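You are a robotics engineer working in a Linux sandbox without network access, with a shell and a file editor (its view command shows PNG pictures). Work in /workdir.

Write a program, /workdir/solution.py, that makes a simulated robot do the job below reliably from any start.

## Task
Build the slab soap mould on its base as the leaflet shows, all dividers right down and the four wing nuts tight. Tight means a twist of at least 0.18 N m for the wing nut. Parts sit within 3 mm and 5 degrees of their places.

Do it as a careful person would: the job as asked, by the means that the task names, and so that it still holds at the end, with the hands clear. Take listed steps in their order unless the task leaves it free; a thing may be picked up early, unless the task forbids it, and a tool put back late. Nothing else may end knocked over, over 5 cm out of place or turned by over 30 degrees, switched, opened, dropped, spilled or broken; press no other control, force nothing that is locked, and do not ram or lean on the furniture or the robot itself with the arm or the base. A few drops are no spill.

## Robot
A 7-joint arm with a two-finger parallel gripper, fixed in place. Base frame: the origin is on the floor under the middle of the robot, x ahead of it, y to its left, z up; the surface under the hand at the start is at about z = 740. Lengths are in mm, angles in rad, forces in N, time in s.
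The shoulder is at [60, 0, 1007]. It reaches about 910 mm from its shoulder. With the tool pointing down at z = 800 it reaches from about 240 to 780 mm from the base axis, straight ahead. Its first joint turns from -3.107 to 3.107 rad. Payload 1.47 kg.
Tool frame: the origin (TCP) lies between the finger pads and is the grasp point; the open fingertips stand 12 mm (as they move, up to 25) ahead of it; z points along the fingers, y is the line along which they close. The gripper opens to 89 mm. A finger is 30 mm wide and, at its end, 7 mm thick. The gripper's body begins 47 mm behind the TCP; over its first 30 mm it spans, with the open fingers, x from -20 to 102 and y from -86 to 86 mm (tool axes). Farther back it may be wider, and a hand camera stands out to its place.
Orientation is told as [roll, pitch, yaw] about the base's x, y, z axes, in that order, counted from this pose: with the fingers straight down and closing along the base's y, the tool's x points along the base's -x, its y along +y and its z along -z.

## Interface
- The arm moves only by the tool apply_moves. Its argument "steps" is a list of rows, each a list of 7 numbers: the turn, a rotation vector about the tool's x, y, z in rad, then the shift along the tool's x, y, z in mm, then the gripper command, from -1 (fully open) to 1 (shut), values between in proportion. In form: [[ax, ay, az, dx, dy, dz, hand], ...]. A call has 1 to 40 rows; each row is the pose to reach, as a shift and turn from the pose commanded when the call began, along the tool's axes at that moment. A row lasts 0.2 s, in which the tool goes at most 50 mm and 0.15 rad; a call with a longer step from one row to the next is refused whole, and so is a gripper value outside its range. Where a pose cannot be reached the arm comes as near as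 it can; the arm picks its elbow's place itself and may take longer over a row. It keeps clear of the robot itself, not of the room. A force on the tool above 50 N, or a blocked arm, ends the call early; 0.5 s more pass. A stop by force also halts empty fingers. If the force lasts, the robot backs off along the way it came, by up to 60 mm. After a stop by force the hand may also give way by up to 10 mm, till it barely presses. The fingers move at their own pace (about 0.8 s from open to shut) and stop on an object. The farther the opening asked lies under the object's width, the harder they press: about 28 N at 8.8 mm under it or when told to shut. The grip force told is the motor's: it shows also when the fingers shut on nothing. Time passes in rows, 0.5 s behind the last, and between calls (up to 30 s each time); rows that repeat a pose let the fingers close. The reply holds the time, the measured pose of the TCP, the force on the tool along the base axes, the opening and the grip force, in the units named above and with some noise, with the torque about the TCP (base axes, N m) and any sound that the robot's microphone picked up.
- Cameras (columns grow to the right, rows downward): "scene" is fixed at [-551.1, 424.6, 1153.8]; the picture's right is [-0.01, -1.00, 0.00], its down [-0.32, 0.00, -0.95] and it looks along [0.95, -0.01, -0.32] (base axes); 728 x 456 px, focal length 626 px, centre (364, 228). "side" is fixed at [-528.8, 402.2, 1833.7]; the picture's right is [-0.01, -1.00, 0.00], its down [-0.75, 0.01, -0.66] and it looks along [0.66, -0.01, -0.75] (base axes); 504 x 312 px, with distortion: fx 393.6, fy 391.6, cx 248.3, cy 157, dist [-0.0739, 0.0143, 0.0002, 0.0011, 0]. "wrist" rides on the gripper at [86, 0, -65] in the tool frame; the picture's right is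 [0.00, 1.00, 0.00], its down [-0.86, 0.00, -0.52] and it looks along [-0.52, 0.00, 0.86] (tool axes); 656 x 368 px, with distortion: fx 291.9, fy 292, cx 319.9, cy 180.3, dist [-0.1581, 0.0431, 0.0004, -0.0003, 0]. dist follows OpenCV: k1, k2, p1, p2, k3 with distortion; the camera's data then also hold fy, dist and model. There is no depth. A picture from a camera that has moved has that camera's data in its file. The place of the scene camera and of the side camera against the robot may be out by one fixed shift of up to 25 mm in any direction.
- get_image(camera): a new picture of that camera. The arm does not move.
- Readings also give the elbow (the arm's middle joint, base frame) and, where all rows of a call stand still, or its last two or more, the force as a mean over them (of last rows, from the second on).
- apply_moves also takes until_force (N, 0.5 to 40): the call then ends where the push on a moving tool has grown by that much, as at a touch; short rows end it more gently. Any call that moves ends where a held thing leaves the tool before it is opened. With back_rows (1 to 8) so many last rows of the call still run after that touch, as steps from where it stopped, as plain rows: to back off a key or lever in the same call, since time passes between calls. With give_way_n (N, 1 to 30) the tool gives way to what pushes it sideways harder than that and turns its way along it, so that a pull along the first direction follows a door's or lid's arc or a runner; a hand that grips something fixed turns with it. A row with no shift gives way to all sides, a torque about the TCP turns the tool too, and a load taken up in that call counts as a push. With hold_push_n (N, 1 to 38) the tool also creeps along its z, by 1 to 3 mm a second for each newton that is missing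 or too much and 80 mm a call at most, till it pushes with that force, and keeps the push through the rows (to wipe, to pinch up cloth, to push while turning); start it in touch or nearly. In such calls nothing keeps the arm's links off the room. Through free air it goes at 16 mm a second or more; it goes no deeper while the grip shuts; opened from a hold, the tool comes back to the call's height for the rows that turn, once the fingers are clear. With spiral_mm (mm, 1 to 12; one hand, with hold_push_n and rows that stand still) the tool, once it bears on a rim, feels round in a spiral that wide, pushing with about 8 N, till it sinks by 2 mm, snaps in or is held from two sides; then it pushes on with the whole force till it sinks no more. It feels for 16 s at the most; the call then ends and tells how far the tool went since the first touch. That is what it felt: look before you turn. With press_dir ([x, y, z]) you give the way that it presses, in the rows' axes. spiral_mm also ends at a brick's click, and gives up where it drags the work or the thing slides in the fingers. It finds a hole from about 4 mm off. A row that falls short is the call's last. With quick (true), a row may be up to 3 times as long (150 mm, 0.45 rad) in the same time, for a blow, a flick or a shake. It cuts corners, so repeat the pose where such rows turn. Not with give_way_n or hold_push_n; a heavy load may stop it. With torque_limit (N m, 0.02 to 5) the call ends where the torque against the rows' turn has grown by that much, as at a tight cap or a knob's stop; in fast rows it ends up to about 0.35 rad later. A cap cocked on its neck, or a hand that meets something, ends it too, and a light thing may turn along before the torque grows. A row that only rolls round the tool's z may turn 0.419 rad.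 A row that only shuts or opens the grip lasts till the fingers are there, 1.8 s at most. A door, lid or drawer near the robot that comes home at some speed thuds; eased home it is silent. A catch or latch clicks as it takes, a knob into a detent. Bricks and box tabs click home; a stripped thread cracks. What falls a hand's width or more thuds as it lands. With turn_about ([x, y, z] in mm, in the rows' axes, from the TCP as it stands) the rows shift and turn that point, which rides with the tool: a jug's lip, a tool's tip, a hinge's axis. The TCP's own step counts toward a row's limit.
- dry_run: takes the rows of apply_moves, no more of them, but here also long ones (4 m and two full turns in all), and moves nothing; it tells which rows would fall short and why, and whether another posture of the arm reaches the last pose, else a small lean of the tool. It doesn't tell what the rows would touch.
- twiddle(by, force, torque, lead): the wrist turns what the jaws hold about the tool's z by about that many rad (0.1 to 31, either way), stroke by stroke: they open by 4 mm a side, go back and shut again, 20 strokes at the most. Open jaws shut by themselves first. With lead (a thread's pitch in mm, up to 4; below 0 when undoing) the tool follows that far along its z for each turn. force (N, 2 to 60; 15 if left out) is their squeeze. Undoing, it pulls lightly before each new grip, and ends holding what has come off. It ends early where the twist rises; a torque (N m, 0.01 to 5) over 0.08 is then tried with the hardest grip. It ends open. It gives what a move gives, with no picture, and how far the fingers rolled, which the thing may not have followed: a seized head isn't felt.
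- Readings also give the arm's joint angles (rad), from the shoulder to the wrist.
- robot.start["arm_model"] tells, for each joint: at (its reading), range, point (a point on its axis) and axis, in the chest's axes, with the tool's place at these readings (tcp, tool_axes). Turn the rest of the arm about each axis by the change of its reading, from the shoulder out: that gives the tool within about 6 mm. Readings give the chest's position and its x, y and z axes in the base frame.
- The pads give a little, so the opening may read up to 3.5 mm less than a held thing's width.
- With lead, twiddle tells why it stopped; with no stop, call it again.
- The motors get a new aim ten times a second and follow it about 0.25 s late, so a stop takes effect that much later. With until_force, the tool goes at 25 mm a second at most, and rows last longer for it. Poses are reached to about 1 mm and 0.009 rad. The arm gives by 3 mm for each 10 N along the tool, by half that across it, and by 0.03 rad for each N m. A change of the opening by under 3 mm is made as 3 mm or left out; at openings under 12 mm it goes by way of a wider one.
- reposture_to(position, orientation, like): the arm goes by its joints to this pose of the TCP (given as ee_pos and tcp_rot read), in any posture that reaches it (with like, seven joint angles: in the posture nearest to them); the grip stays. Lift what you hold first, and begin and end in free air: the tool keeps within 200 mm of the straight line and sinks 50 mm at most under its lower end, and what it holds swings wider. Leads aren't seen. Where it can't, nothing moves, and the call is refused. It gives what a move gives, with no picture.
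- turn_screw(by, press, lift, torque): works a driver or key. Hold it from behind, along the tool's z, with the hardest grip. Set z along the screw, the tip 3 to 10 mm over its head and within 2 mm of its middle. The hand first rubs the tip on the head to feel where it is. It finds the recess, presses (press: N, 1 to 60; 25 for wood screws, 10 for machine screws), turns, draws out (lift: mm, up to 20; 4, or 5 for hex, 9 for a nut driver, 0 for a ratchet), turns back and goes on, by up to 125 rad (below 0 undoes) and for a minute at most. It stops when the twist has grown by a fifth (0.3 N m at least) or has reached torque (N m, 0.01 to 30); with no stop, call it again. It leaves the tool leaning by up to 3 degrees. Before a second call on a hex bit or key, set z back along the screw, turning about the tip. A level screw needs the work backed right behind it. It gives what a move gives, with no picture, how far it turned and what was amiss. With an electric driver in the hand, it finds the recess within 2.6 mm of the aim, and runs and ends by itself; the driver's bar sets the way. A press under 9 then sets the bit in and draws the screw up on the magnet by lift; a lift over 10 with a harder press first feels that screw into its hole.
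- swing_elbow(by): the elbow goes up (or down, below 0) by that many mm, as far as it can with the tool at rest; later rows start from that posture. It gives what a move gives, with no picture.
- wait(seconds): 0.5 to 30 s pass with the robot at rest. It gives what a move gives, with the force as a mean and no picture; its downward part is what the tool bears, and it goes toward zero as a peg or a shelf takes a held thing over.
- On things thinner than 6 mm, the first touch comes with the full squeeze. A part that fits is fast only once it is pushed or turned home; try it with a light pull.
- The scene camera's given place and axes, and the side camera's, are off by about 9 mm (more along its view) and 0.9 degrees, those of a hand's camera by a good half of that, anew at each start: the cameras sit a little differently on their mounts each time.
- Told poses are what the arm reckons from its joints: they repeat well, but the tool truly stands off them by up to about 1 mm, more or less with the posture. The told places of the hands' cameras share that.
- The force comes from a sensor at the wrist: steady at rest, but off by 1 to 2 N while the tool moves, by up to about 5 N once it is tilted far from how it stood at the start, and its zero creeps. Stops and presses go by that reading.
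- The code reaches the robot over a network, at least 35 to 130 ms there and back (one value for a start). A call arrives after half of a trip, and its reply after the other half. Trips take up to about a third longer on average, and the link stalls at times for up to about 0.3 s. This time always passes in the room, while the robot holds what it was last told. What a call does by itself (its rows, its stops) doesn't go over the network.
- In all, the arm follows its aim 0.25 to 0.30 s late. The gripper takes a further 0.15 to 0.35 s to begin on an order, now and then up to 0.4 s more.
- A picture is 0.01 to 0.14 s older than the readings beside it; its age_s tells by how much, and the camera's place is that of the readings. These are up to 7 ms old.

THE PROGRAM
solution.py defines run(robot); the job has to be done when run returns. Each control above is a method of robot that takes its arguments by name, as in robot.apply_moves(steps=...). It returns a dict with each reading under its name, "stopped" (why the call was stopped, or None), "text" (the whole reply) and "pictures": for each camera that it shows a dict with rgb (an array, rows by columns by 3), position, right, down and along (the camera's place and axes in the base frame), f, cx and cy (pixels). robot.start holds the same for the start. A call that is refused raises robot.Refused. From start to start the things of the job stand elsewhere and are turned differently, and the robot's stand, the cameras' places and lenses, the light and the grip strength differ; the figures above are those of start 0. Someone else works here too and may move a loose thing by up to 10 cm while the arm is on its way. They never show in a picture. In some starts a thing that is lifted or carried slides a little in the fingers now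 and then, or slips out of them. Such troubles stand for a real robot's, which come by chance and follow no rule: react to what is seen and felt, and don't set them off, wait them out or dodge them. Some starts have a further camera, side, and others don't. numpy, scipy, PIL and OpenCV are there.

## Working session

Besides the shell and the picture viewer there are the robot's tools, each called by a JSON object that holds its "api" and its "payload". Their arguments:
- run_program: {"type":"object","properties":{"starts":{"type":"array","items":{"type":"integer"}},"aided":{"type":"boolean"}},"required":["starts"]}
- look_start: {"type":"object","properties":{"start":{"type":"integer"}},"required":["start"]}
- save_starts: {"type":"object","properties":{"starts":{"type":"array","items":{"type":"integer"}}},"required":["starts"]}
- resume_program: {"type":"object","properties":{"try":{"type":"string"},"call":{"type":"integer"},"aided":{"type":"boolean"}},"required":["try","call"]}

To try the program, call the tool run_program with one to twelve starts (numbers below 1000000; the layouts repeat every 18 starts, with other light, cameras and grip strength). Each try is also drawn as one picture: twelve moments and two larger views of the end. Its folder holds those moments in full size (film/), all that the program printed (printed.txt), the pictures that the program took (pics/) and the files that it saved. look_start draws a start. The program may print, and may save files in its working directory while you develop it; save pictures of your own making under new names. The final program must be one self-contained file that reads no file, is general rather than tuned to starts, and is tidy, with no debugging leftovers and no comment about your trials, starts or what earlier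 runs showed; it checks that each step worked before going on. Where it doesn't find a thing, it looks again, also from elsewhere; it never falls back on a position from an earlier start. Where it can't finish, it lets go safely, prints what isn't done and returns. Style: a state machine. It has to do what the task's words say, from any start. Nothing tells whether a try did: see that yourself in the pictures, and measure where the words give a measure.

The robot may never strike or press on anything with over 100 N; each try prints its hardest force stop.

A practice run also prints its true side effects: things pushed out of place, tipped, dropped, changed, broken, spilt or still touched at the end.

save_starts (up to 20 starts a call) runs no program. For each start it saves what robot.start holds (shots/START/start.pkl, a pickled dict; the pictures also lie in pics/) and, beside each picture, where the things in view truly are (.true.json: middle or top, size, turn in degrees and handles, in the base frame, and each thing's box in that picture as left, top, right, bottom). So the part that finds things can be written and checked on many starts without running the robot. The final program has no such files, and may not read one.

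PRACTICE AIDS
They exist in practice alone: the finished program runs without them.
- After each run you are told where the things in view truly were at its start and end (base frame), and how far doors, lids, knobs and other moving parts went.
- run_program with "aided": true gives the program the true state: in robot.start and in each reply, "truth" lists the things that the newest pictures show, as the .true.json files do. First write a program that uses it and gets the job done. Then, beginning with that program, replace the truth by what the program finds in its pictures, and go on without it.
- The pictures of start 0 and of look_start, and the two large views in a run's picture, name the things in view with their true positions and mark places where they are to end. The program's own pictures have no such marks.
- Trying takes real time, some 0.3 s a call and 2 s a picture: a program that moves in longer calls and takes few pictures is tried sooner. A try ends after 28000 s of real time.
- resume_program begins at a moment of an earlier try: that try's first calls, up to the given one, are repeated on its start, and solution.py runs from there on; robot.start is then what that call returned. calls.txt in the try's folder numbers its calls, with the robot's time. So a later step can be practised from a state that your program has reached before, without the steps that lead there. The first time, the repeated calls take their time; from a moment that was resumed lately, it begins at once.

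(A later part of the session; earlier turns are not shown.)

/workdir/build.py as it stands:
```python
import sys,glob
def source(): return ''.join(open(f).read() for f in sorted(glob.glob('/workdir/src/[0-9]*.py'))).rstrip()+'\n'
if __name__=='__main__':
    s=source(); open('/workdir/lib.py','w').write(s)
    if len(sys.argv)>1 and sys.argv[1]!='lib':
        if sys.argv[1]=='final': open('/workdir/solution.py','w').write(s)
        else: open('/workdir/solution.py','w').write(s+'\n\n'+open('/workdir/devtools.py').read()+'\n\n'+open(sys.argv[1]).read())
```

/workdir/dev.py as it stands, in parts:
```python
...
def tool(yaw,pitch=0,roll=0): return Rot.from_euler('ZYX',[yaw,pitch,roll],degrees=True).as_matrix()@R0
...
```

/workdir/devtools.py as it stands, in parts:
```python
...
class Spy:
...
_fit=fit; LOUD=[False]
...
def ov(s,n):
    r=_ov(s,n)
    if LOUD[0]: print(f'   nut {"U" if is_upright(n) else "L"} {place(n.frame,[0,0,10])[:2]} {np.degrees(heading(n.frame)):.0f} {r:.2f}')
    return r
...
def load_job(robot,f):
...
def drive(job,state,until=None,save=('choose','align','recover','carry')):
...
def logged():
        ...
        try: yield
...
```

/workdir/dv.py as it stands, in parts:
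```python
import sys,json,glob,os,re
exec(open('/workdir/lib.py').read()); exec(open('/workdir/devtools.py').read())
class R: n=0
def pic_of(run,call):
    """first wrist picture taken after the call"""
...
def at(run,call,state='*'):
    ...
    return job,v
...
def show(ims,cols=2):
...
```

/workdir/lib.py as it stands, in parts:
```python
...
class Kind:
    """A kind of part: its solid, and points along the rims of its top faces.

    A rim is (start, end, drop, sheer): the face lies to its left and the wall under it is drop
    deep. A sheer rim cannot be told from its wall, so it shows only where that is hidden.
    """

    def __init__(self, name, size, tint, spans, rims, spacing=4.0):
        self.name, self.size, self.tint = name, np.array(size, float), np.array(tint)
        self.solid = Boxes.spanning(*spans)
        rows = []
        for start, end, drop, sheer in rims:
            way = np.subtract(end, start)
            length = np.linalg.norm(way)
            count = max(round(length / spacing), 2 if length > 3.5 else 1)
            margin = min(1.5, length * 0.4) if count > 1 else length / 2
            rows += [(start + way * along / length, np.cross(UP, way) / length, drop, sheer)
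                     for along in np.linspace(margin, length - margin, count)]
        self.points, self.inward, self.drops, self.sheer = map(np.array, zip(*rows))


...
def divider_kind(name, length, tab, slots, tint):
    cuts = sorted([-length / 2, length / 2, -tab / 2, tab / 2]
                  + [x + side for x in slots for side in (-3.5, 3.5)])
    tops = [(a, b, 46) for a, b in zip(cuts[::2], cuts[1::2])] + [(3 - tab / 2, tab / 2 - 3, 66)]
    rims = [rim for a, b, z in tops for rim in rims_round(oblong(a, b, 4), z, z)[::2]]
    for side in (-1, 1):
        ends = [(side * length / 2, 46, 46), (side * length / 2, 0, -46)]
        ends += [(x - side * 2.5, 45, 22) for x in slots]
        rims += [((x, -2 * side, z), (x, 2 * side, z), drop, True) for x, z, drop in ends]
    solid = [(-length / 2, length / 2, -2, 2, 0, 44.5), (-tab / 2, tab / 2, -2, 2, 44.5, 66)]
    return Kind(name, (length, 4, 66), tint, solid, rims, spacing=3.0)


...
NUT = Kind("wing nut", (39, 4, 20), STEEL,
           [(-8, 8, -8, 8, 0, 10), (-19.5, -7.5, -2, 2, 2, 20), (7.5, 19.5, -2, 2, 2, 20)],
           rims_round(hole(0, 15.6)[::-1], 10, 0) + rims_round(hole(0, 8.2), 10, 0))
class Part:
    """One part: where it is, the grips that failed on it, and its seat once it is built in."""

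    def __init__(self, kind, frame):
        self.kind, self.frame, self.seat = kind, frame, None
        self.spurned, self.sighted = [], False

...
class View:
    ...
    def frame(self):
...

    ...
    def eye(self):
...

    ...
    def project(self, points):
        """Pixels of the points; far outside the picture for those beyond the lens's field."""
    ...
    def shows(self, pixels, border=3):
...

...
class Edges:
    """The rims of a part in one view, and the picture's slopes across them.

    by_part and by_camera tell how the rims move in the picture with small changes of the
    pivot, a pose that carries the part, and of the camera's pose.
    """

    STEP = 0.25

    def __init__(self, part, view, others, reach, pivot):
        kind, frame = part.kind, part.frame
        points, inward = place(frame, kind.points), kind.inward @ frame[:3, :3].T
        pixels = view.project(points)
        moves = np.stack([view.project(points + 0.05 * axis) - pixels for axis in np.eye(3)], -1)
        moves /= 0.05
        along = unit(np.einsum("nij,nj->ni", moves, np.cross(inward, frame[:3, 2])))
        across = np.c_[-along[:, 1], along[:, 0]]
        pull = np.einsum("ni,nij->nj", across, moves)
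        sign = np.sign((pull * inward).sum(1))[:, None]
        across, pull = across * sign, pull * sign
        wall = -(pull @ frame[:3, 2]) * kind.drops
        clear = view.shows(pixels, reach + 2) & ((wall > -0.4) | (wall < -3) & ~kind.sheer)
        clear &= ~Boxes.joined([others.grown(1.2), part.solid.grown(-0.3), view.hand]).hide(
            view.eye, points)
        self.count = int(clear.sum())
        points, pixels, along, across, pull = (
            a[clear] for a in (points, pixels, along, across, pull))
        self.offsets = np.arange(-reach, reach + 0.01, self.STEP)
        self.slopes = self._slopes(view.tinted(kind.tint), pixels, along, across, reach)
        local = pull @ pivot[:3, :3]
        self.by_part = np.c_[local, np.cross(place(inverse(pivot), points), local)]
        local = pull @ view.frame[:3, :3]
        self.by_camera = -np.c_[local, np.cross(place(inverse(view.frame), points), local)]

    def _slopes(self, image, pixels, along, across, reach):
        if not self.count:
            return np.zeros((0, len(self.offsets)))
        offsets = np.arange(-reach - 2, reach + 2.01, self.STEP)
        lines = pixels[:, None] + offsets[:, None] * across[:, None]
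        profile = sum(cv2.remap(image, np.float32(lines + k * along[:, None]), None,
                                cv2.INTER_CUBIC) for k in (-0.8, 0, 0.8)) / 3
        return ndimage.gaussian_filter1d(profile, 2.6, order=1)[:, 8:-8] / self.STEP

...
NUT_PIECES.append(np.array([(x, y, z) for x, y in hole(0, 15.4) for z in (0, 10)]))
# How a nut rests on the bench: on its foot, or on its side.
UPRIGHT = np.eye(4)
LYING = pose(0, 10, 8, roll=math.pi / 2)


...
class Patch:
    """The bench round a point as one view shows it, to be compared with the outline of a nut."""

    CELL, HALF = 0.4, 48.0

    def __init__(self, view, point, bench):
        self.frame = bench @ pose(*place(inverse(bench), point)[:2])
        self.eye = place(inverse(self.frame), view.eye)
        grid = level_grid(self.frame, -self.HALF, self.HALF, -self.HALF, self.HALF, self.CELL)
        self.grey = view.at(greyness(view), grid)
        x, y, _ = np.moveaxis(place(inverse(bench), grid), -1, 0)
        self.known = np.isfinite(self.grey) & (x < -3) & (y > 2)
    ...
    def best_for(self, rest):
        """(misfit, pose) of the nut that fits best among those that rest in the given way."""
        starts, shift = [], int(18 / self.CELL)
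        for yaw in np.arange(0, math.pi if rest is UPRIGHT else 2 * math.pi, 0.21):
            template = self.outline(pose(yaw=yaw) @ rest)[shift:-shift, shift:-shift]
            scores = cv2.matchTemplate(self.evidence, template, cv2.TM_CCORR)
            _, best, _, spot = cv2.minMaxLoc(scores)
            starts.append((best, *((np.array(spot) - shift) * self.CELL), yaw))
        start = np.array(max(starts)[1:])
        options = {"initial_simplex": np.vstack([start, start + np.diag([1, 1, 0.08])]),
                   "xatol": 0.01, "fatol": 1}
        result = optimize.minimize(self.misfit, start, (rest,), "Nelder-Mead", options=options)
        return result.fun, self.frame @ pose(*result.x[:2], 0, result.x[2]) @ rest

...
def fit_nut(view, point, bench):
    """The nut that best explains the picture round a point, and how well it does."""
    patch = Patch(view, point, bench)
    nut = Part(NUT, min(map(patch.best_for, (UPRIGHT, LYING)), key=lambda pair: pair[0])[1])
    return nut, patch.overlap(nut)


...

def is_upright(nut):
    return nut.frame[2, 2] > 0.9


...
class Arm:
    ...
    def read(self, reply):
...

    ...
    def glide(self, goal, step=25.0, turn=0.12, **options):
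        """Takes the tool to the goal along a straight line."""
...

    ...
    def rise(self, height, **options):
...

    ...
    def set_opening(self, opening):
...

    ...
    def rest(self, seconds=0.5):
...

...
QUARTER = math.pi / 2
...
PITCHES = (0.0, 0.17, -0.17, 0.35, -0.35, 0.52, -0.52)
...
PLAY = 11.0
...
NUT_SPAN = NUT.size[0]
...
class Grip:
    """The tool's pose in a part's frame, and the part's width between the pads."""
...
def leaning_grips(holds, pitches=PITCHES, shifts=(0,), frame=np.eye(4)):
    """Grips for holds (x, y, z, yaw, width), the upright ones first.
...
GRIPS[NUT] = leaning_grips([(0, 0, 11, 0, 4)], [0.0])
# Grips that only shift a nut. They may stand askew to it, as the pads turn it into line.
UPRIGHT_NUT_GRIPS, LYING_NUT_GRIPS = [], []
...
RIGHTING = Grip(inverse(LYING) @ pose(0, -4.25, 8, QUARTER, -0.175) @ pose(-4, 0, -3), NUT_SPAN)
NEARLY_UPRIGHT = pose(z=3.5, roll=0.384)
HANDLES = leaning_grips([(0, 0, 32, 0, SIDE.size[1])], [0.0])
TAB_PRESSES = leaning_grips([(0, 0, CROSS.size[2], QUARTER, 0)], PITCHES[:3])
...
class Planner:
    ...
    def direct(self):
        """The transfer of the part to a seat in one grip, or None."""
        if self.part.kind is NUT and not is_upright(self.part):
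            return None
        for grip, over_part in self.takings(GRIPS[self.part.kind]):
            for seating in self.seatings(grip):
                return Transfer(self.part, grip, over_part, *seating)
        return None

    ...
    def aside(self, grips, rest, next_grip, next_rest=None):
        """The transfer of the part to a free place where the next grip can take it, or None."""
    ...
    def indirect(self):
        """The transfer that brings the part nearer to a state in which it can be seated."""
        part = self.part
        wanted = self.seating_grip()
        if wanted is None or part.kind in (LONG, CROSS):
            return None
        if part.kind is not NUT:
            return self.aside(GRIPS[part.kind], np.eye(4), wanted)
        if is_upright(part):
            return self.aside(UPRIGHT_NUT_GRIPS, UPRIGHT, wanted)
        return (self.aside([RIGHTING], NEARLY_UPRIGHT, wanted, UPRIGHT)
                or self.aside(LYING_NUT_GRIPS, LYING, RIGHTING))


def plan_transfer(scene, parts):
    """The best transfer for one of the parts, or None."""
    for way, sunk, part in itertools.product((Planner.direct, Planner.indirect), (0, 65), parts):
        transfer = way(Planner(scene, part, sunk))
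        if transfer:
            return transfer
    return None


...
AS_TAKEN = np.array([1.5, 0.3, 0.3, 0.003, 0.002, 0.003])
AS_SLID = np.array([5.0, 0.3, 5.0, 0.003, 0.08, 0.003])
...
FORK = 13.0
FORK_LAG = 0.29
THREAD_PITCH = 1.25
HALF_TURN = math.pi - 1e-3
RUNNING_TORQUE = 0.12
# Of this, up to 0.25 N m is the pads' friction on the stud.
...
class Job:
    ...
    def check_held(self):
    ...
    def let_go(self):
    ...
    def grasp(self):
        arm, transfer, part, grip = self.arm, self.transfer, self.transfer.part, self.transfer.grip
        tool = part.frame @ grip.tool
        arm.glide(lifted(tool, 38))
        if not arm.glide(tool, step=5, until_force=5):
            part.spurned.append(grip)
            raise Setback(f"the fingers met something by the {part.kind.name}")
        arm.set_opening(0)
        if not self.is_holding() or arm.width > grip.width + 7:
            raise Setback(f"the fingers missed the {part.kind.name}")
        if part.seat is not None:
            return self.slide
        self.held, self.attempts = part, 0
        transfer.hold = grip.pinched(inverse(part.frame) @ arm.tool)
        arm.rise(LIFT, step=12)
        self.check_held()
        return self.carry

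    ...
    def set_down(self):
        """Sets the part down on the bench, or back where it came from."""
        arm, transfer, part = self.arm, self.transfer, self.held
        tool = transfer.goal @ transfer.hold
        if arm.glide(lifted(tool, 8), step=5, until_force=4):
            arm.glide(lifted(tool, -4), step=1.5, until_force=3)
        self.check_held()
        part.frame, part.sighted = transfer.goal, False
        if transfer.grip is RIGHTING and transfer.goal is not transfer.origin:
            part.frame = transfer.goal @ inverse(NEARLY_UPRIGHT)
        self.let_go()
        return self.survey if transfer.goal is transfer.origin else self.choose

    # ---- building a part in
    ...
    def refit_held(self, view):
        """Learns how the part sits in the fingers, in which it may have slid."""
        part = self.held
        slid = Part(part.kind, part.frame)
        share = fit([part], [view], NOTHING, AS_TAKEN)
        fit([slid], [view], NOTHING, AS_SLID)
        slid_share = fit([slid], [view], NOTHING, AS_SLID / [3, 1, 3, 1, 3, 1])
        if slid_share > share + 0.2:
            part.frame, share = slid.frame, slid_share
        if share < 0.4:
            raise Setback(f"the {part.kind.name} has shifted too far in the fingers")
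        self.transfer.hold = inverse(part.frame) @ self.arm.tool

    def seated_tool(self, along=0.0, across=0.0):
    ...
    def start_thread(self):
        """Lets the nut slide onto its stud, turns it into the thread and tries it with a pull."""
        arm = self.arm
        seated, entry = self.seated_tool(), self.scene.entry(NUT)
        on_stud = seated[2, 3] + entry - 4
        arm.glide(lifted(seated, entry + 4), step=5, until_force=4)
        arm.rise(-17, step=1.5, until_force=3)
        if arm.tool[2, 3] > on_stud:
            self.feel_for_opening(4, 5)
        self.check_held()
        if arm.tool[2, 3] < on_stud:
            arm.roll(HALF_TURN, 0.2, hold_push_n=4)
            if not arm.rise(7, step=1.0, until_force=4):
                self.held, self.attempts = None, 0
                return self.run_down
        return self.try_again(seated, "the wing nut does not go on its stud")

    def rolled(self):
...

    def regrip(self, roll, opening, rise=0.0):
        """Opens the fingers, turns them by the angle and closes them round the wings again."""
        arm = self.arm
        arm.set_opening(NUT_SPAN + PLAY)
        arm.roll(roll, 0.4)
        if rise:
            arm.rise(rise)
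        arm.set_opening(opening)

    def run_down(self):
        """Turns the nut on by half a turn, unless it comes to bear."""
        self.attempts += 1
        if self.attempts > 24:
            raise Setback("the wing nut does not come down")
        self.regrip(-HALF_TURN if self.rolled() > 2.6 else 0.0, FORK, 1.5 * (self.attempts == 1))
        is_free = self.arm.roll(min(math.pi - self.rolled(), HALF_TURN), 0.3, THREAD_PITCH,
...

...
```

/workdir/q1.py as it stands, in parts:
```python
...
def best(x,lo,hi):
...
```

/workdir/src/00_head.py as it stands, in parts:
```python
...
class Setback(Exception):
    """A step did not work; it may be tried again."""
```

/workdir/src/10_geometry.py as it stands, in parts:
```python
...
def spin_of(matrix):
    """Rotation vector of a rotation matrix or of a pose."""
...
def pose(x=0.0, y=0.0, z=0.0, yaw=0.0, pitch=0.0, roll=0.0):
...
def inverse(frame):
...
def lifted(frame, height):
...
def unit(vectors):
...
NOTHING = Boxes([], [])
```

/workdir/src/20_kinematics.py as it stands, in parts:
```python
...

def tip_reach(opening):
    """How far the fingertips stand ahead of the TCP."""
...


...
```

```bash
cd /workdir && python3 pl.py 029_start4 690 760 | grep -v "^== .*run_down" | cut -c1-190 | awk 'NR<22 || NR>52'
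```

```text
== 691 grasp wing nut t=1226
#692 n=2  p=[465.2,173.2,813.7] F=[0.0,0.4,0.2] M=[-0.06,-0.01,0.0] w=14.8 0.1
#693 n=8 {'until_force': 5} p=[465.2,173.4,775.4] F=[-0.1,0.3,0.0] M=[-0.05,-0.03,0.0] w=14.8 0.1
#694 n=2  p=[465.3,173.3,775.3] F=[-0.1,0.4,0.0] M=[-0.06,-0.03,0.0] w=3.6 21.7
#695 n=6  p=[464.9,172.8,840.7] F=[0.0,0.5,-0.1] M=[-0.09,-0.01,-0.01] w=3.6 21.9
== 695 carry wing nut t=1234
== 697 align wing nut t=1237
   fit basex15 0.66 [-0.47 -0.47 0.00 | -0 -0 4]
   fit basex15 0.84 [0.00 0.00 -0.00 | 0 0 -0]
   HELD wing nut true-model [ 1.  -0.7 -2.7] tilt 0 0.3 SLID
== 699 start_thread wing nut t=1238
#700 n=4 {'until_force': 4} p=[555.0,412.1,882.5] F=[-0.1,0.3,0.2] M=[-0.03,-0.02,-0.02] w=3.6 21.4
#701 n=12 {'until_force': 3} p=[555.6,411.8,879.8] F=[0.1,-0.4,0.2] M=[-0.08,-0.06,0.0] w=3.6 21.9 stopped in row 5: F
#702 n=2 {'hold_push_n': 5,'spiral_mm': 4,} p=[556.1,411.5,872.1] F=[1.0,-0.3,0.5] M=[-0.09,0.01,0.01] w=3.6 21.5 the tool went since the first touch: [0.0,0.0,-0.1] stopped in row 2: it san
#703 n=16 {'hold_push_n': 4} p=[555.6,411.8,871.2] F=[-2.7,-0.6,3.6] M=[-0.09,0.07,0.02] w=3.6 22.0
#704 n=7 {'until_force': 4} p=[555.6,411.7,871.3] F=[-1.3,0.9,-1.1] M=[-0.06,0.04,-0.02] w=3.6 22.5 stopped in row 6: F
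#705 n=2  p=[556.4,411.1,871.3] F=[0.1,0.3,0.2] M=[-0.05,0.0,0.0] w=49.7 0.1
#706 n=8  p=[555.9,412.2,871.7] F=[0.1,0.5,0.2] M=[-0.07,0.0,0.0] w=49.7 0.0
#707 n=1  p=[556.5,411.7,873.4] F=[0.0,0.6,0.0] M=[-0.09,0.0,-0.01] w=50.1 0.1
#708 n=2  p=[556.4,411.8,873.2] F=[0.0,0.5,-0.2] M=[-0.08,0.0,0.0] w=12.7 0.0
#709 n=11 {'torque_limit': 0.12} p=[556.4,411.3,872.4] F=[-0.4,0.0,-0.1] M=[-0.06,0.0,0.02] w=13.3 1.0
#741 n=11 {'torque_limit': 0.12} p=[556.1,411.5,867.5] F=[0.3,-0.5,0.2] M=[-0.04,0.03,0.02] w=13.3 1.0
#742 n=2  p=[556.1,411.5,867.5] F=[0.2,0.2,-0.1] M=[-0.03,0.01,-0.01] w=50.1 0.1
#743 n=8  p=[556.4,411.9,867.6] F=[0.3,0.4,0.2] M=[-0.06,0.02,-0.01] w=50.1 0.1
#744 n=2  p=[556.2,411.7,867.4] F=[-0.1,-0.2,0.0] M=[-0.02,0.01,0.0] w=13.3 0.0
#745 n=11 {'torque_limit': 0.12} p=[556.3,411.3,867.1] F=[-0.1,-0.1,-0.2] M=[-0.05,0.01,0.02] w=13.7 1.0
#746 n=2  p=[556.3,411.3,867.1] F=[0.1,0.4,-0.1] M=[-0.06,0.0,0.0] w=50.4 0.1
#747 n=8  p=[555.9,412.6,867.5] F=[0.1,0.0,0.1] M=[0.01,-0.01,-0.01] w=50.4 0.1
#748 n=2  p=[556.3,411.8,866.5] F=[-1.1,-1.0,-0.4] M=[-0.01,0.04,0.01] w=12.7 0.8
#749 n=11 {'torque_limit': 0.12} p=[556.4,411.3,866.4] F=[0.0,-0.1,-0.4] M=[-0.02,0.01,0.02] w=12.7 0.9
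#750 n=2  p=[556.3,411.4,866.5] F=[0.0,0.1,-0.1] M=[-0.02,0.0,0.0] w=50.1 0.1
#751 n=8  p=[556.0,411.1,866.0] F=[0.1,0.4,0.0] M=[-0.07,0.01,0.0] w=49.7 0.0
#752 n=2  p=[556.0,411.4,866.3] F=[0.4,0.8,-0.1] M=[-0.04,-0.01,0.01] w=12.7 0.1
#753 n=11 {'torque_limit': 0.12} p=[555.9,411.2,865.9] F=[-0.1,0.2,0.1] M=[0.0,0.01,0.14] w=8.8 5.1 stopped in row 4: the torque grew by the amount asked; 
== 753 tighten wing nut t=1359
#754 n=2  p=[556.1,410.9,865.9] F=[0.0,0.2,0.0] M=[-0.03,-0.01,-0.01] w=49.7 0.0
#755 n=1  p=[555.8,411.4,866.2] F=[0.2,0.1,0.0] M=[-0.01,0.02,0.0] w=49.7 0.0
#756 n=2  p=[556.4,410.9,867.9] F=[-0.8,-0.6,2.7] M=[0.0,0.03,0.05] w=3.6 21.9
#757 n=23 {'torque_limit': 0.52} p=[555.9,410.8,867.7] F=[0.5,-0.3,0.5] M=[0.1,0.05,0.18] w=3.6 21.5 stopped in row 13: the torque grew by the amount asked; 
Setback in tighten: the wing nut jams before it is down
== 757 recover wing nut t=1369
#759 n=2  p=[555.9,410.8,867.7] F=[0.3,0.1,-0.1] M=[-0.02,0.04,-0.01] w=14.8 0.0
#760 n=8 {'until_force': 15} p=[555.5,410.8,939.9] F=[0.2,-0.1,0.0] M=[0.01,0.01,-0.01] w=14.8 0.0
== 760 survey wing nut t=1374
```

```bash
cd /workdir && for s in 0 2; do python3 pl.py 029_start$s 330 900 | grep -E "^== .*(sight|grasp|set_down|align|survey)|   nut|Setback|w=(2[0-9]|3[0-9]|1[5-9])\.[0-9] 2" | sed -E 's/.*(w=[0-9.]+) 2.*/\1/; s/ wing nut//; s/^== //' | uniq | tr '\n' ';' | sed -E 's/;([0-9]+ sight)/\n\1/g' | cut -c1-260; echo; echo; done; python3 pl.py 029_start0 670 672 -v | grep -o "('wing nut[^)]*)"; python3 pl.py 029_start2 562 564 -v | grep -o "('wing nut[^)]*)"; python3 pl.py 029_start2 736 738 -v | grep -o "('wing nut[^)]*)"
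```

```text
340 sight t=577;   nut U [500.11  81.59] 37 0.82;   nut U [500.11  81.59] 37 0.70;353 grasp t=600;360 align t=614
421 sight t=738;   nut L [472.5   19.28] -73 0.86;   nut L [472.5   19.28] -73 0.73;432 grasp t=756;w=38.9;440 set_down t=770;w=38.9
444 sight t=777;   nut U [454.43 165.24] -43 0.84;   nut U [454.43 165.24] -43 0.70;458 grasp t=799;464 align t=808
526 sight t=937;   nut L [378.72  72.53] 5 0.86;   nut L [378.72  72.53] 5 0.66;539 grasp t=955;w=38.9;547 set_down t=969;w=38.9
551 sight t=976;   nut U [452.71 164.37] -44 0.84;   nut U [452.71 164.37] -44 0.69;565 grasp t=998;572 align t=1010
634 sight t=1137;   nut L [616.43  85.37] -144 0.81;   nut L [616.43  85.37] -144 0.53;648 grasp t=1169;w=38.9;655 set_down t=1183;w=38.9
659 sight t=1190;   nut L [483.  133.8] -47 0.84;   nut L [483.  133.8] -47 0.58;667 grasp t=1202;w=25.6;Setback in grasp: the fingers missed the;673 survey t=1217
705 sight t=1255;   nut L [477.19 133.69] -56 0.72;   nut L [477.19 133.69] -56 0.76;715 grasp t=1290;w=38.9;722 set_down t=1302;w=38.9
726 sight t=1309;   nut L [434.76 151.77] -57 0.68;   nut L [434.76 151.77] -57 0.76;738 grasp t=1329;w=38.9;745 set_down t=1341;w=38.9
749 sight t=1348;   nut U [436.29 149.66] 128 0.52;Setback in sight: the is not where it was;760 survey t=1368
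793 sight t=1405;   nut L [435.62 148.45] -51 0.71;   nut L [435.62 148.45] -51 0.76;804 grasp t=1446;w=38.9;811 set_down t=1459;w=38.9
815 sight t=1466;   nut L [440.3 154.8] -43 0.83;   nut L [440.3 154.8] -43 0.56;827 grasp t=1485;w=25.6;Setback in grasp: the fingers missed the;


   nut U [516.76  68.28] 40 0.68;332 grasp t=570;338 align t=584
399 sight t=710;   nut U [463.41   7.46] 41 0.84;   nut U [463.41   7.46] 41 0.69;411 grasp t=726;Setback in grasp: the fingers missed the;417 survey t=740
450 sight t=779;   nut U [487.97  92.17] 28 0.82;   nut U [487.97  92.17] 28 0.68;461 grasp t=816;468 align t=831
529 sight t=958;   nut L [540.4   11.93] 51 0.86;   nut L [540.4   11.93] 51 0.70;540 grasp t=972;w=38.8;545 set_down t=982;w=38.8
549 sight t=989;   nut L [491.76  65.09] -46 0.85;   nut L [491.76  65.09] -46 0.59;559 grasp t=1004;w=25.1;Setback in grasp: the fingers missed the;565 survey t=1020
598 sight t=1060;   nut L [512.98 -39.67] -129 0.87;   nut L [512.98 -39.67] -129 0.71;608 grasp t=1099;w=38.8;615 set_down t=1115;w=38.8
619 sight t=1123;   nut U [494.26  -0.64] -46 0.84;   nut U [494.26  -0.64] -46 0.70;632 grasp t=1143;638 align t=1154
699 sight t=1285;   nut L [471.    67.18] -122 0.75;   nut L [471.    67.18] -122 0.76;711 grasp t=1302;w=38.8;718 set_down t=1318;w=38.8
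722 sight t=1326;   nut L [483.83  49.31] -38 0.84;   nut L [483.83  49.31] -38 0.53;733 grasp t=1343;w=25.1;Setback in grasp: the fingers missed the;739 survey t=1358
771 sight t=1396;   nut L [475.97  34.05] 8 0.74;   nut L [475.97  34.05] 8 0.75;784 grasp t=1437;w=38.8;791 set_down t=1449;w=38.8
795 sight t=1456;   nut L [482.93  50.61] -50 0.83;   nut L [482.93  50.61] -50 0.57;806 grasp t=1474;w=25.1;Setback in grasp: the fingers missed the;812 survey t=1490
843 sight t=1528;   nut L [477.76  41.06] -10 0.84;   nut L [477.76  41.06] -10 0.58;856 grasp t=1568;w=17.7;Setback in grasp: the fingers missed the;


('wing nut',[298.0,598.0,837.0],-54.0,0)
('wing nut',[421.0,299.0,837.0],-82.0,0)
('wing nut',[198.0,448.0,837.0],-47.0,0)
('wing nut',[229.0,382.0,837.0],-54.0,0)
('wing nut',[511.0,-39.0,748.0],-129.0,90)
('wing nut',[423.0,197.0,837.0],-93.0,0)
('wing nut',[229.0,382.0,837.0],-53.0,0)
('wing nut',[547.0,327.0,837.0],-85.0,0)
('wing nut',[423.0,197.0,837.0],-93.0,0)
```

```bash
cd /workdir && cat > q21.py <<'E'
exec(open('dv.py').read())
ims=[]
for run,cs in (('029_start0',(421,526,634,659,705,726,749,815)),('029_start2',(529,549,598,699))):
  for c in cs:
    im=cv2.imread(pic_of(run,c)); im=cv2.resize(im[120:245,255:385],None,fx=3,fy=3,interpolation=cv2.INTER_CUBIC); cv2.putText(im,f'{run[-1]} {c}',(5,25),0,.8,(0,255,255),2); ims.append(im)
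show(ims,4)
E
python3 q21.py
```

```text
(no output)
```

View /workdir/v/m.jpg

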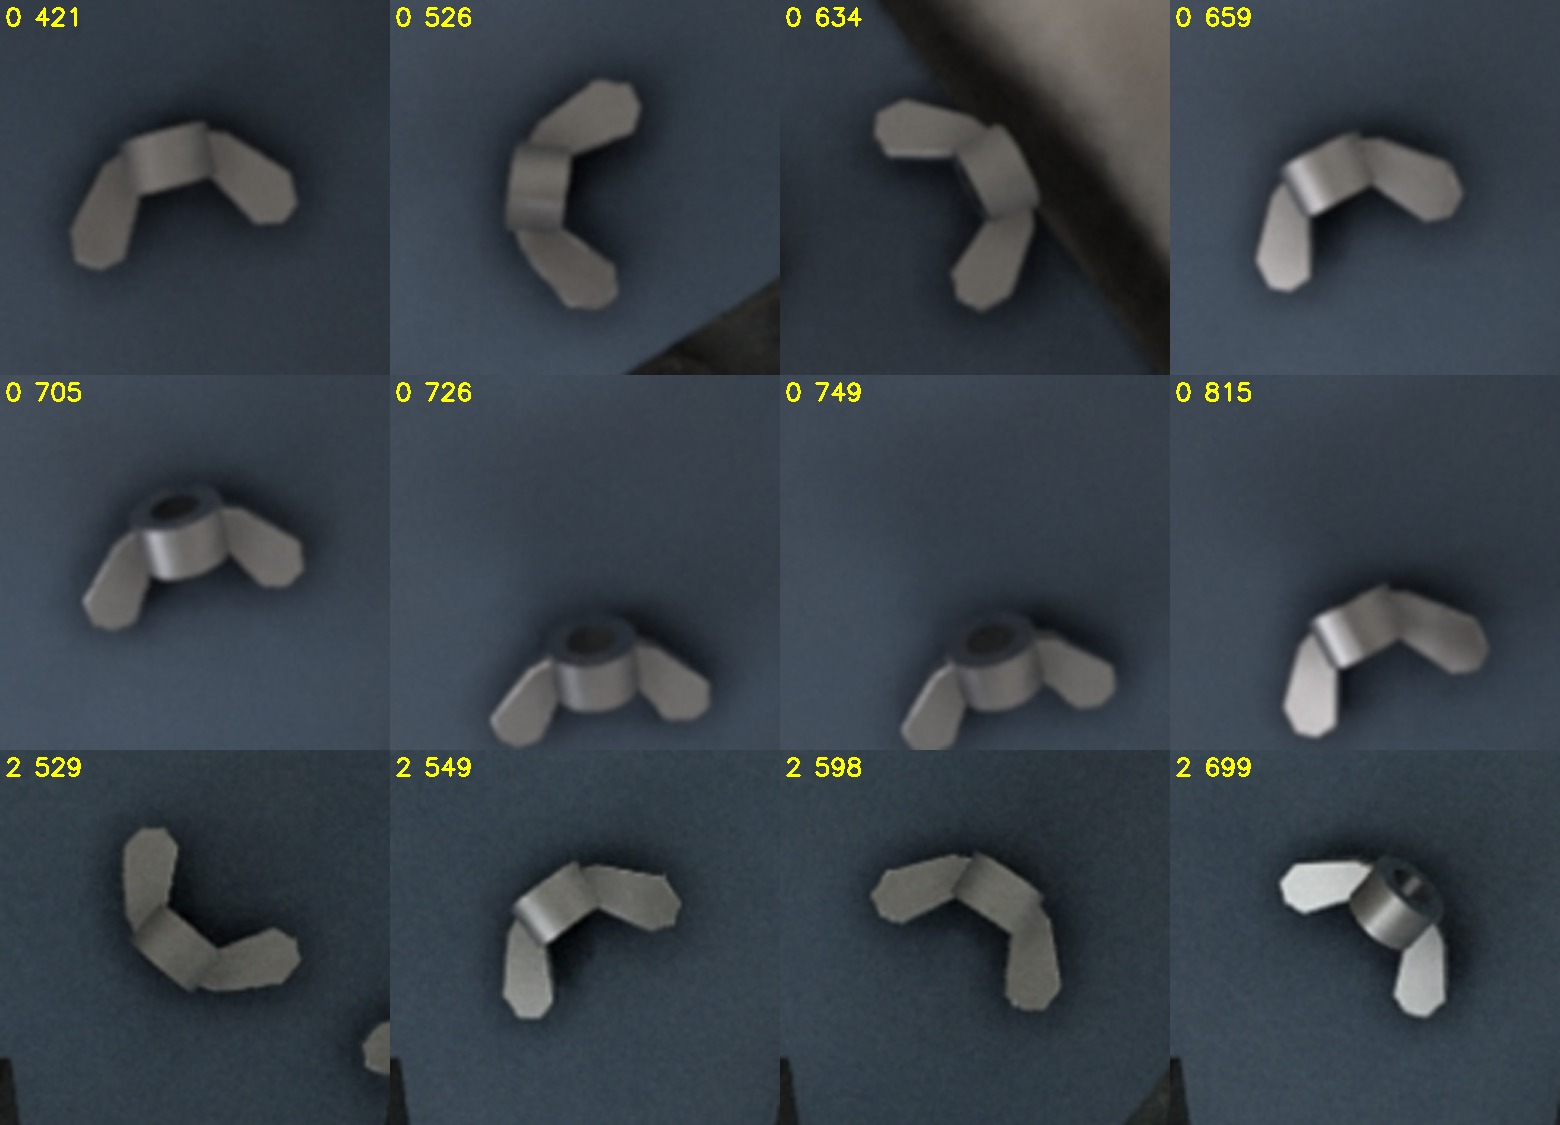

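```bash
cd /workdir && cat > ed.py <<'E'
def sub(f,a,b):
    import glob
    f=glob.glob(f'/workdir/src/{f}*.py')[0] if f.isdigit() else f
    s=open(f).read(); assert s.count(a)==1,(f,a,s.count(a)); open(f,'w').write(s.replace(a,b))
def cut(f,a,b,new):
    import glob
    f=glob.glob(f'/workdir/src/{f}*.py')[0] if f.isdigit() else f
    s=open(f).read(); assert s.count(a)==1,(f,a,s.count(a)); i=s.index(a); j=s.index(b,i) if b else len(s); open(f,'w').write(s[:i]+new+s[j:])
E
python3 - <<'E'
from ed import *
cut('40','''        pixels = view.project(points)
        moves =''','''        clear &= ~Boxes''','''        wall = -(self._lay_out(view, points, inward, frame)[3] @ frame[:3, 2]) * kind.drops
        at_foot = (wall < -0.4) & ((wall > -6) | kind.sheer | part.is_held)
        points = points - np.outer(kind.drops * at_foot, frame[:3, 2])
        pixels, along, across, pull = self._lay_out(view, points, inward, frame)
        clear = view.shows(pixels, reach + 2)
''')
sub('40','''    def _slopes(self''','''    @staticmethod
    def _lay_out(view, points, inward, frame):
        """The points' pixels, the rims' ways there, and the pixels across them for each mm."""
        pixels = view.project(points)
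        moves = np.stack([view.project(points + 0.05 * axis) - pixels for axis in np.eye(3)], -1)
        along = unit(np.einsum("nij,nj->ni", moves, np.cross(inward, frame[:3, 2])))
        across = np.c_[-along[:, 1], along[:, 0]]
        pull = np.einsum("ni,nij->nj", across, moves) / 0.05
        sign = np.sign((pull * inward).sum(1))[:, None]
        return pixels, along, across * sign, pull * sign

    def _slopes(self''')
sub('40','''    by_part and by_camera tell''','''    Where the wall under a rim shows and cannot be told from the top, its foot stands in for it.
    by_part and by_camera tell''')
sub('30','''    deep. A sheer rim cannot be told from its wall, so it shows only where that is hidden.''','''    deep. A sheer rim looks the same as its wall.''')
sub('30','''        ends = [(side * length / 2, 46, 46), (side * length / 2, 0, -46)]
        ends += [(x - side * 2.5, 45, 22) for x in slots]
''','''        ends = [(side * length / 2, 46, 46)] + [(x - side * 2.5, 45, 22) for x in slots]
''')
sub('30','''    def __init__(self, kind, frame):
        self.kind, self.frame, self.seat = kind, frame, None
''','''    is_held = False

    def __init__(self, kind, frame):
        self.kind, self.frame, self.seat = kind, frame, None
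''')
# nuts
sub('55','''# How a nut rests on the bench: on its foot, or on its side.
UPRIGHT = np.eye(4)
LYING = pose(0, 10, 8, roll=math.pi / 2)
''','''# How a nut rests on the bench: on its foot, on its side, or tipped over onto both wings.
UPRIGHT = np.eye(4)
LYING = pose(0, 10, 8, roll=math.pi / 2)
TIPPED = pose(0, 7.9, 12.05, roll=math.pi / 2 + 0.55)
RESTS = (UPRIGHT, LYING, TIPPED)
''')
sub('55','(UPRIGHT, LYING)), key','RESTS), key')
sub('55','''def is_upright(nut):
    return nut.frame[2, 2] > 0.9
''','''def rest_of(nut):
    return min(RESTS, key=lambda rest: abs(rest[2, 2] - nut.frame[2, 2]))
''')
sub('55','CELL, HALF = 0.4, 48.0','CELL, HALF = 0.4, 54.0')
sub('55','int(18 / self.CELL)','int(26 / self.CELL)')
cut('75','# Grips that only shift a nut.','HANDLES =','''

def shifting_grips(rest):
    """Grips that only shift a nut. They may stand askew to it, as the pads turn it into line."""
    grips = []
    for skew, off in ((0.0, 8), (0.3, 5), (-0.3, 5)):
        if rest is UPRIGHT:
            holds = [(0, 0, 4, skew, 16), (0, 0, 5, QUARTER + skew, NUT_SPAN)]
            grips += leaning_grips(holds, PITCHES, (-off, off))
        else:
            by_tips, by_ends = (0, -4.25, 3, QUARTER + skew, NUT_SPAN), (0, 0, 3, skew, 20)
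            grips += leaning_grips([by_tips], PITCHES, (-off, off), inverse(rest))
            grips += leaning_grips([by_ends], PITCHES[:5], (0,), inverse(rest))
    return grips


def righting_grips(rest):
    """Grips on the wing tips of a fallen nut, with the pose from which it drops on its foot.

    The hand leans towards the wings, and the fingers' lower corner stands beside their tips.
    """
    leans = [(0.52, 6)] if rest is TIPPED else [(0.175, 12), (0.35, 10), (0.52, 8)]
    grips = [Grip(inverse(rest) @ pose(0, -4.25 - beside, 2.2, QUARTER, -lean) @ pose(15), NUT_SPAN)
             for lean, beside in leans]
    return grips, pose(z=9, roll=0.6) if rest is TIPPED else pose(z=6, roll=0.384)


''')
sub('75','''self.part.kind is NUT and not is_upright(self.part)''','''self.part.kind is NUT and rest_of(self.part) is not UPRIGHT''')
cut('75','''        if is_upright(part):''','''def plan_transfer''','''        rest = rest_of(part)
        if rest is UPRIGHT:
            return self.aside(shifting_grips(rest), rest, wanted)
        grips, nearly_upright = righting_grips(rest)
        return (self.aside(grips, nearly_upright, wanted, UPRIGHT)
                or self.aside(shifting_grips(rest), rest, grips[0]))


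''')
sub('80','''        if not arm.glide(tool, step=5, until_force=5):
            part.spurned.append(grip)
            raise Setback(f"the fingers met something by the {part.kind.name}")
''','''        is_fallen = part.kind is NUT and rest_of(part) is not UPRIGHT
        arm.glide(tool, step=5, until_force=5)
        if arm.tool[2, 3] > tool[2, 3] + 3:
            part.spurned.append(grip)
            raise Setback(f"the fingers met something by the {part.kind.name}")
        if is_fallen and not arm.stopped:
            arm.rise(-6, step=1, until_force=2)
''')
sub('80','''arm.glide(lifted(tool, -4), step=1.5, until_force=3)
        self.check_held()
        part.frame, part.sighted = transfer.goal, False
        if transfer.grip is RIGHTING and transfer.goal is not transfer.origin:
            part.frame = transfer.goal @ inverse(NEARLY_UPRIGHT)
        self.let_go()
        return self.survey if transfer.goal is transfer.origin else self.choose
''','''arm.glide(lifted(tool, -7), step=1.5, until_force=3)
        self.check_held()
        part.frame = transfer.goal
        self.let_go()
        if transfer.goal is transfer.origin:
            return self.survey
        return self.sight if part.kind is NUT else self.choose
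''')
sub('80','''        slid = Part(part.kind, part.frame)
''','''        slid = Part(part.kind, part.frame)
        part.is_held = slid.is_held = True
''')
sub('80','''        self.transfer.hold = inverse(part.frame) @ self.arm.tool
''','''        part.is_held = False
        self.transfer.hold = inverse(part.frame) @ self.arm.tool
''')
s=open('devtools.py').read().replace('{"U" if is_upright(n) else "L"}','{"ULT"[[r is rest_of(n) for r in RESTS].index(True)]}'); open('devtools.py','w').write(s)
E
python3 build.py lib; cat > q22.py <<'E'
exec(open('dv.py').read())
def r3(a,b): d=inverse(a)@b; return f'[{d[0,3]:5.2f} {d[1,3]:5.2f} {d[2,3]:5.2f} {1000*spin_of(d)[1]:3.0f} {1000*spin_of(d)[2]:2.0f}]'
for run in sys.argv[1:]:
  print(run); last=None
  for g in sorted(glob.glob(f'runs/{run}/*_align.pkl')):
    job,v=at(run,int(g[-14:-10]),'align'); p=job.held
    if p.kind is NUT or job.attempts: continue
    out=p.kind.name[:5]
    for sp in (AS_TAKEN,AS_SLID):
        q=Part(p.kind,p.frame); q.is_held=True; s=_fit([q],[v],NOTHING,sp); out+=f' {s:.2f}{r3(p.frame,q.frame)}'
    print(out)
E
python3 q22.py 029_start9 029_start4 029_start2; for s in 0 2 9; do grep -A4 "start_thread" runs/029_start$s/log.txt | grep "n=16 {'hold" | grep -o "p=[^]]*" | awk '{print $3}' | tr '\n' ' '; grep -A4 "== .* tighten" runs/029_start$s/log.txt | grep "torque_limit': 0.52" | grep -o "p=[^]]*" | awk '{print $3}' | tr '\n' ' '; echo; done
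```

```text
029_start9
side  1.00[-0.55  0.22  0.33   1 -1] 1.00[-0.53  0.24  0.39   0 -1]
side  1.00[-1.04  0.03  0.69   2  0] 1.00[-1.14  0.06  0.72   3  0]
end b 0.81[-0.80  0.24 -0.18  -1  2] 0.88[-0.80  0.17 -1.54  15  2]
end b 1.00[-0.10 -0.19  0.06   0 -1] 1.00[-0.18 -0.16  0.48  -2 -1]
end b 1.00[ 0.26 -0.26  0.13   0  2] 1.00[-0.16 -0.22  0.86   1  1]
end b 1.00[-0.27  0.06  0.09   0  0] 0.97[-1.00  0.05  0.48   9 -1]
long  0.92[-1.79 -0.26  0.01  -0  1] 0.92[-1.34 -0.18  0.97 -11  2]
long  0.92[-0.28 -0.11  0.04   0  1] 0.98[-0.63  0.06  1.73   0  1]
cross 0.96[ 0.20 -0.63 -0.01  -0 -0] 0.96[ 0.20 -0.64 -0.30  -2 -0]
cross 0.96[-0.37 -0.49 -0.05  -0  0] 0.96[-0.35 -0.56 -1.31  -3  0]
cross 0.96[ 0.08  0.24 -0.04   0 -0] 0.96[ 0.07  0.11 -2.17  21 -1]
cross 0.96[ 0.77  0.11 -0.05   0  1] 0.96[ 0.77 -0.01 -2.46  18 -0]
clamp 0.96[ 0.57  0.31  0.04  -1  2] 0.96[ 0.61  0.34  0.14  -4  3]
clamp 0.87[-0.44 -0.31 -0.14  -0 -2] 0.86[-0.44 -0.31 -0.12  -1 -2]
029_start4
side  1.00[ 0.39 -0.19 -0.14   0 -2] 1.00[ 0.36 -0.19 -0.17   1 -2]
side  1.00[-0.07  0.01 -0.62  -0  2] 1.00[-0.11  0.01 -0.74   1  2]
end b 0.84[ 0.07 -0.00  0.03   0  2] 0.86[-0.30  0.02 -0.08  16  2]
end b 0.89[-0.94 -0.04  0.20   1  0] 0.89[-1.37 -0.01  0.28   6  1]
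long  0.77[-1.25 -0.24 -0.04  -0  1] 0.84[ 3.48 -0.52 -2.94 -65 -0]
long  0.80[-0.49 -0.40 -0.03  -0  1] 0.83[ 2.68 -0.42 -0.90 -51  1]
cross 1.00[ 0.30  0.62 -0.01   0  1] 1.00[-0.45  0.60 -1.06  18  1]
cross 1.00[ 0.49  0.10 -0.01   0  8] 1.00[ 0.42  0.04 -2.48  42  7]
cross 1.00[-0.12 -0.05 -0.02  -0  1] 1.00[ 0.29 -0.05 -0.84  -9  1]
cross 1.00[-0.36  0.20 -0.02  -0  1] 1.00[-0.42  0.18 -1.77   5  1]
clamp 0.85[-0.00 -0.11  0.16  -1  2] 0.85[ 0.01 -0.10  0.31  -4  2]
clamp 0.88[ 0.00 -0.21 -0.05  -1 -0] 0.86[ 0.00 -0.23  0.11  -5 -1]
029_start2
side  1.00[-0.01 -0.03  0.22   0 -2] 1.00[-0.02 -0.03  0.29  -0 -2]
side  0.98[-0.58  0.08  1.04   2  3] 1.00[-0.79  0.07  1.21   3  3]
end b 0.69[-0.17  0.04 -0.02  -0  2] 0.78[ 1.51  0.08 -0.48 -17 -0]
end b 0.74[-0.59 -0.24  0.30   0 -0] 0.81[-1.99 -0.26  1.16   9 -0]
long  0.90[-0.03  0.08 -0.18  -0  1] 0.95[ 2.00  0.08  3.51 -77  2]
long  0.95[ 0.51 -0.11 -0.13  -0  1] 0.93[ 1.68 -0.10  2.98 -58  1]
cross 0.98[-0.42 -0.06  0.05   0 -0] 0.96[-0.45 -0.05 -0.97  19  0]
cross 1.00[-0.14 -0.16  0.04   0  3] 1.00[-0.16 -0.15 -0.60  15  3]
cross 0.98[ 0.15 -0.10  0.00   0  4] 1.00[ 0.13 -0.08 -0.96  17  5]
cross 0.98[-0.57  0.08 -0.04  -0  2] 1.00[-0.58  0.10 -0.95  10  3]
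clamp 0.95[ 0.21  0.18 -0.50  -1  1] 0.95[-0.02  0.18 -0.50  -3  1]
clamp 0.96[-1.07  0.17  0.38  -1  0] 0.96[-1.05  0.15  0.61  -4 -0]
869.2 868.7 868.6 864.2 863.1 863.7 
869.4 869.2 869.6 863.5 864.2 863.6 
869.4 869.3 868.9 869.9 864.1 864.1 864.2 864.3 
```

```bash
cd /workdir; ls runs/029_start9 | grep -v pkl; cat runs/029_start9/printed.txt | tail -5
```

```text
calls.txt
film
film.png
log.txt
pics
printed.txt
solution.py
```

```bash
cd /workdir && python3 - <<'E'
from ed import *
sub('80','''            if not arm.rise(7, step=1.0, until_force=4):
                self.held, self.attempts = None, 0
''','''            if not arm.rise(7, step=1.0, until_force=4):
                self.held, self.attempts = None, 0
                arm.set_opening(NUT_SPAN + PLAY)
                arm.rise(seated[2, 3] + THREAD_LENGTH - arm.aim[2, 3])
''')
sub('80','''THREAD_PITCH = 1.25
''','''THREAD_PITCH = 1.25
THREAD_LENGTH = 8.3
''')
sub('80','opening, rise=0.0):','opening):')
sub('80','''        if rise:
            arm.rise(rise)
''','')
sub('80',', FORK, 1.5 * (self.attempts == 1))',', FORK)')
E
cat > x_r.py <<'E'
def resumed(robot):
    import glob
    run=open('/workdir/resume.txt').read().split()
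    t=robot.start['time_s']; best=None
    for r in run:
        calls={int(l.split()[0]):float(l.split()[1]) for l in open(f'/workdir/runs/{r}/calls.txt') if l[0].isdigit()}
        for f in glob.glob(f'/workdir/runs/{r}/job*.pkl'):
            d=abs(calls.get(int(os.path.basename(f)[3:7]),1e9)-t)
            if best is None or d<best[0]: best=(d,f)
    print('resume',best)
    return load_job(robot,best[1])
E
cat x_r.py - > x_e.py <<'E'
def run(robot):
    with logged():
        robot=Spy(robot,False); robot.loud='all'
        job,state=resumed(robot)
        for p in job.scene.loose: p.sighted=False
        drive(job,state,lambda j,s:j.setbacks>=4 or s.__name__=='align')
E
echo 029_start0 > resume.txt; python3 build.py x_e.py; ls runs/029_start0/*.pkl | tail -22 | xargs -n1 basename | tr '\n' ' '
```

```text
job0569_carry.pkl job0572_align.pkl job0634_choose.pkl job0641_choose.pkl job0652_carry.pkl job0659_choose.pkl job0663_choose.pkl job0671_recover.pkl job0705_choose.pkl job0711_choose.pkl job0719_carry.pkl job0726_choose.pkl job0734_choose.pkl job0742_carry.pkl job0749_choose.pkl job0758_recover.pkl job0793_choose.pkl job0800_choose.pkl job0808_carry.pkl job0815_choose.pkl job0823_choose.pkl job0831_recover.pkl 
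```

{"api": "resume_program", "payload": {"try": "029_start0", "call": 659, "aided": true}}

```text
start 0: the program ran to its end; ended at 1260 s after 42 calls; force stops 0; side effects: slab nut is still touched; picture: runs/030_start0/film.png
truly, at the start (base frame, mm): mould base middle [361.0, 449.0, 791.0], turned -33.0 degrees; side board middle [170.0, 551.0, 765.0], turned -136.0 degrees; end board middle [138.0, 655.0, 765.0], turned -137.0 degrees; clamp bar middle [183.0, 356.0, 747.0], turned -139.0 degrees; side board middle [129.0, 591.0, 765.0], turned -137.0 degrees; end board middle [110.0, 711.0, 765.0], turned -123.0 degrees; clamp bar middle [366.0, 175.0, 747.0], turned 46.0 degrees; long divider middle [609.0, 194.0, 779.0], turned 42.0 degrees; long divider middle [631.0, 170.0, 779.0], turned 42.0 degrees; cross divider middle [523.0, 289.0, 779.0], turned 42.0 degrees; cross divider middle [545.0, 265.0, 779.0], turned 42.0 degrees; cross divider middle [566.0, 241.0, 779.0], turned 42.0 degrees; cross divider middle [588.0, 217.0, 779.0], turned 42.0 degrees; wing nut middle [378.0, 73.0, 748.0], turned 5.0 degrees; wing nut middle [472.0, 20.0, 748.0], turned -73.0 degrees; wing nut middle [500.0, 82.0, 750.0], turned 37.0 degrees
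truly, at the end (base frame, mm): mould base middle [360.0, 448.0, 791.0], turned -34.0 degrees; side board middle [310.0, 373.0, 787.0], turned -34.0 degrees; end board middle [265.0, 512.0, 787.0], turned -124.0 degrees; clamp bar middle [248.0, 523.0, 819.0], turned -33.0 degrees; side board middle [409.0, 524.0, 787.0], turned 146.0 degrees; end board middle [455.0, 385.0, 787.0], turned 56.0 degrees; clamp bar middle [471.0, 375.0, 819.0], turned 147.0 degrees; long divider middle [375.0, 471.0, 795.0], turned -34.0 degrees; long divider middle [345.0, 426.0, 795.0], turned -34.0 degrees; cross divider middle [415.0, 413.0, 795.0], turned 56.0 degrees; cross divider middle [342.0, 461.0, 795.0], turned 56.0 degrees; cross divider middle [304.0, 486.0, 795.0], turned 56.0 degrees; cross divider middle [378.0, 437.0, 795.0], turned 57.0 degrees; wing nut middle [298.0, 598.0, 837.0], turned -54.0 degrees; wing nut middle [421.0, 299.0, 837.0], turned -82.0 degrees; wing nut middle [198.0, 448.0, 837.0], turned -47.0 degrees
```

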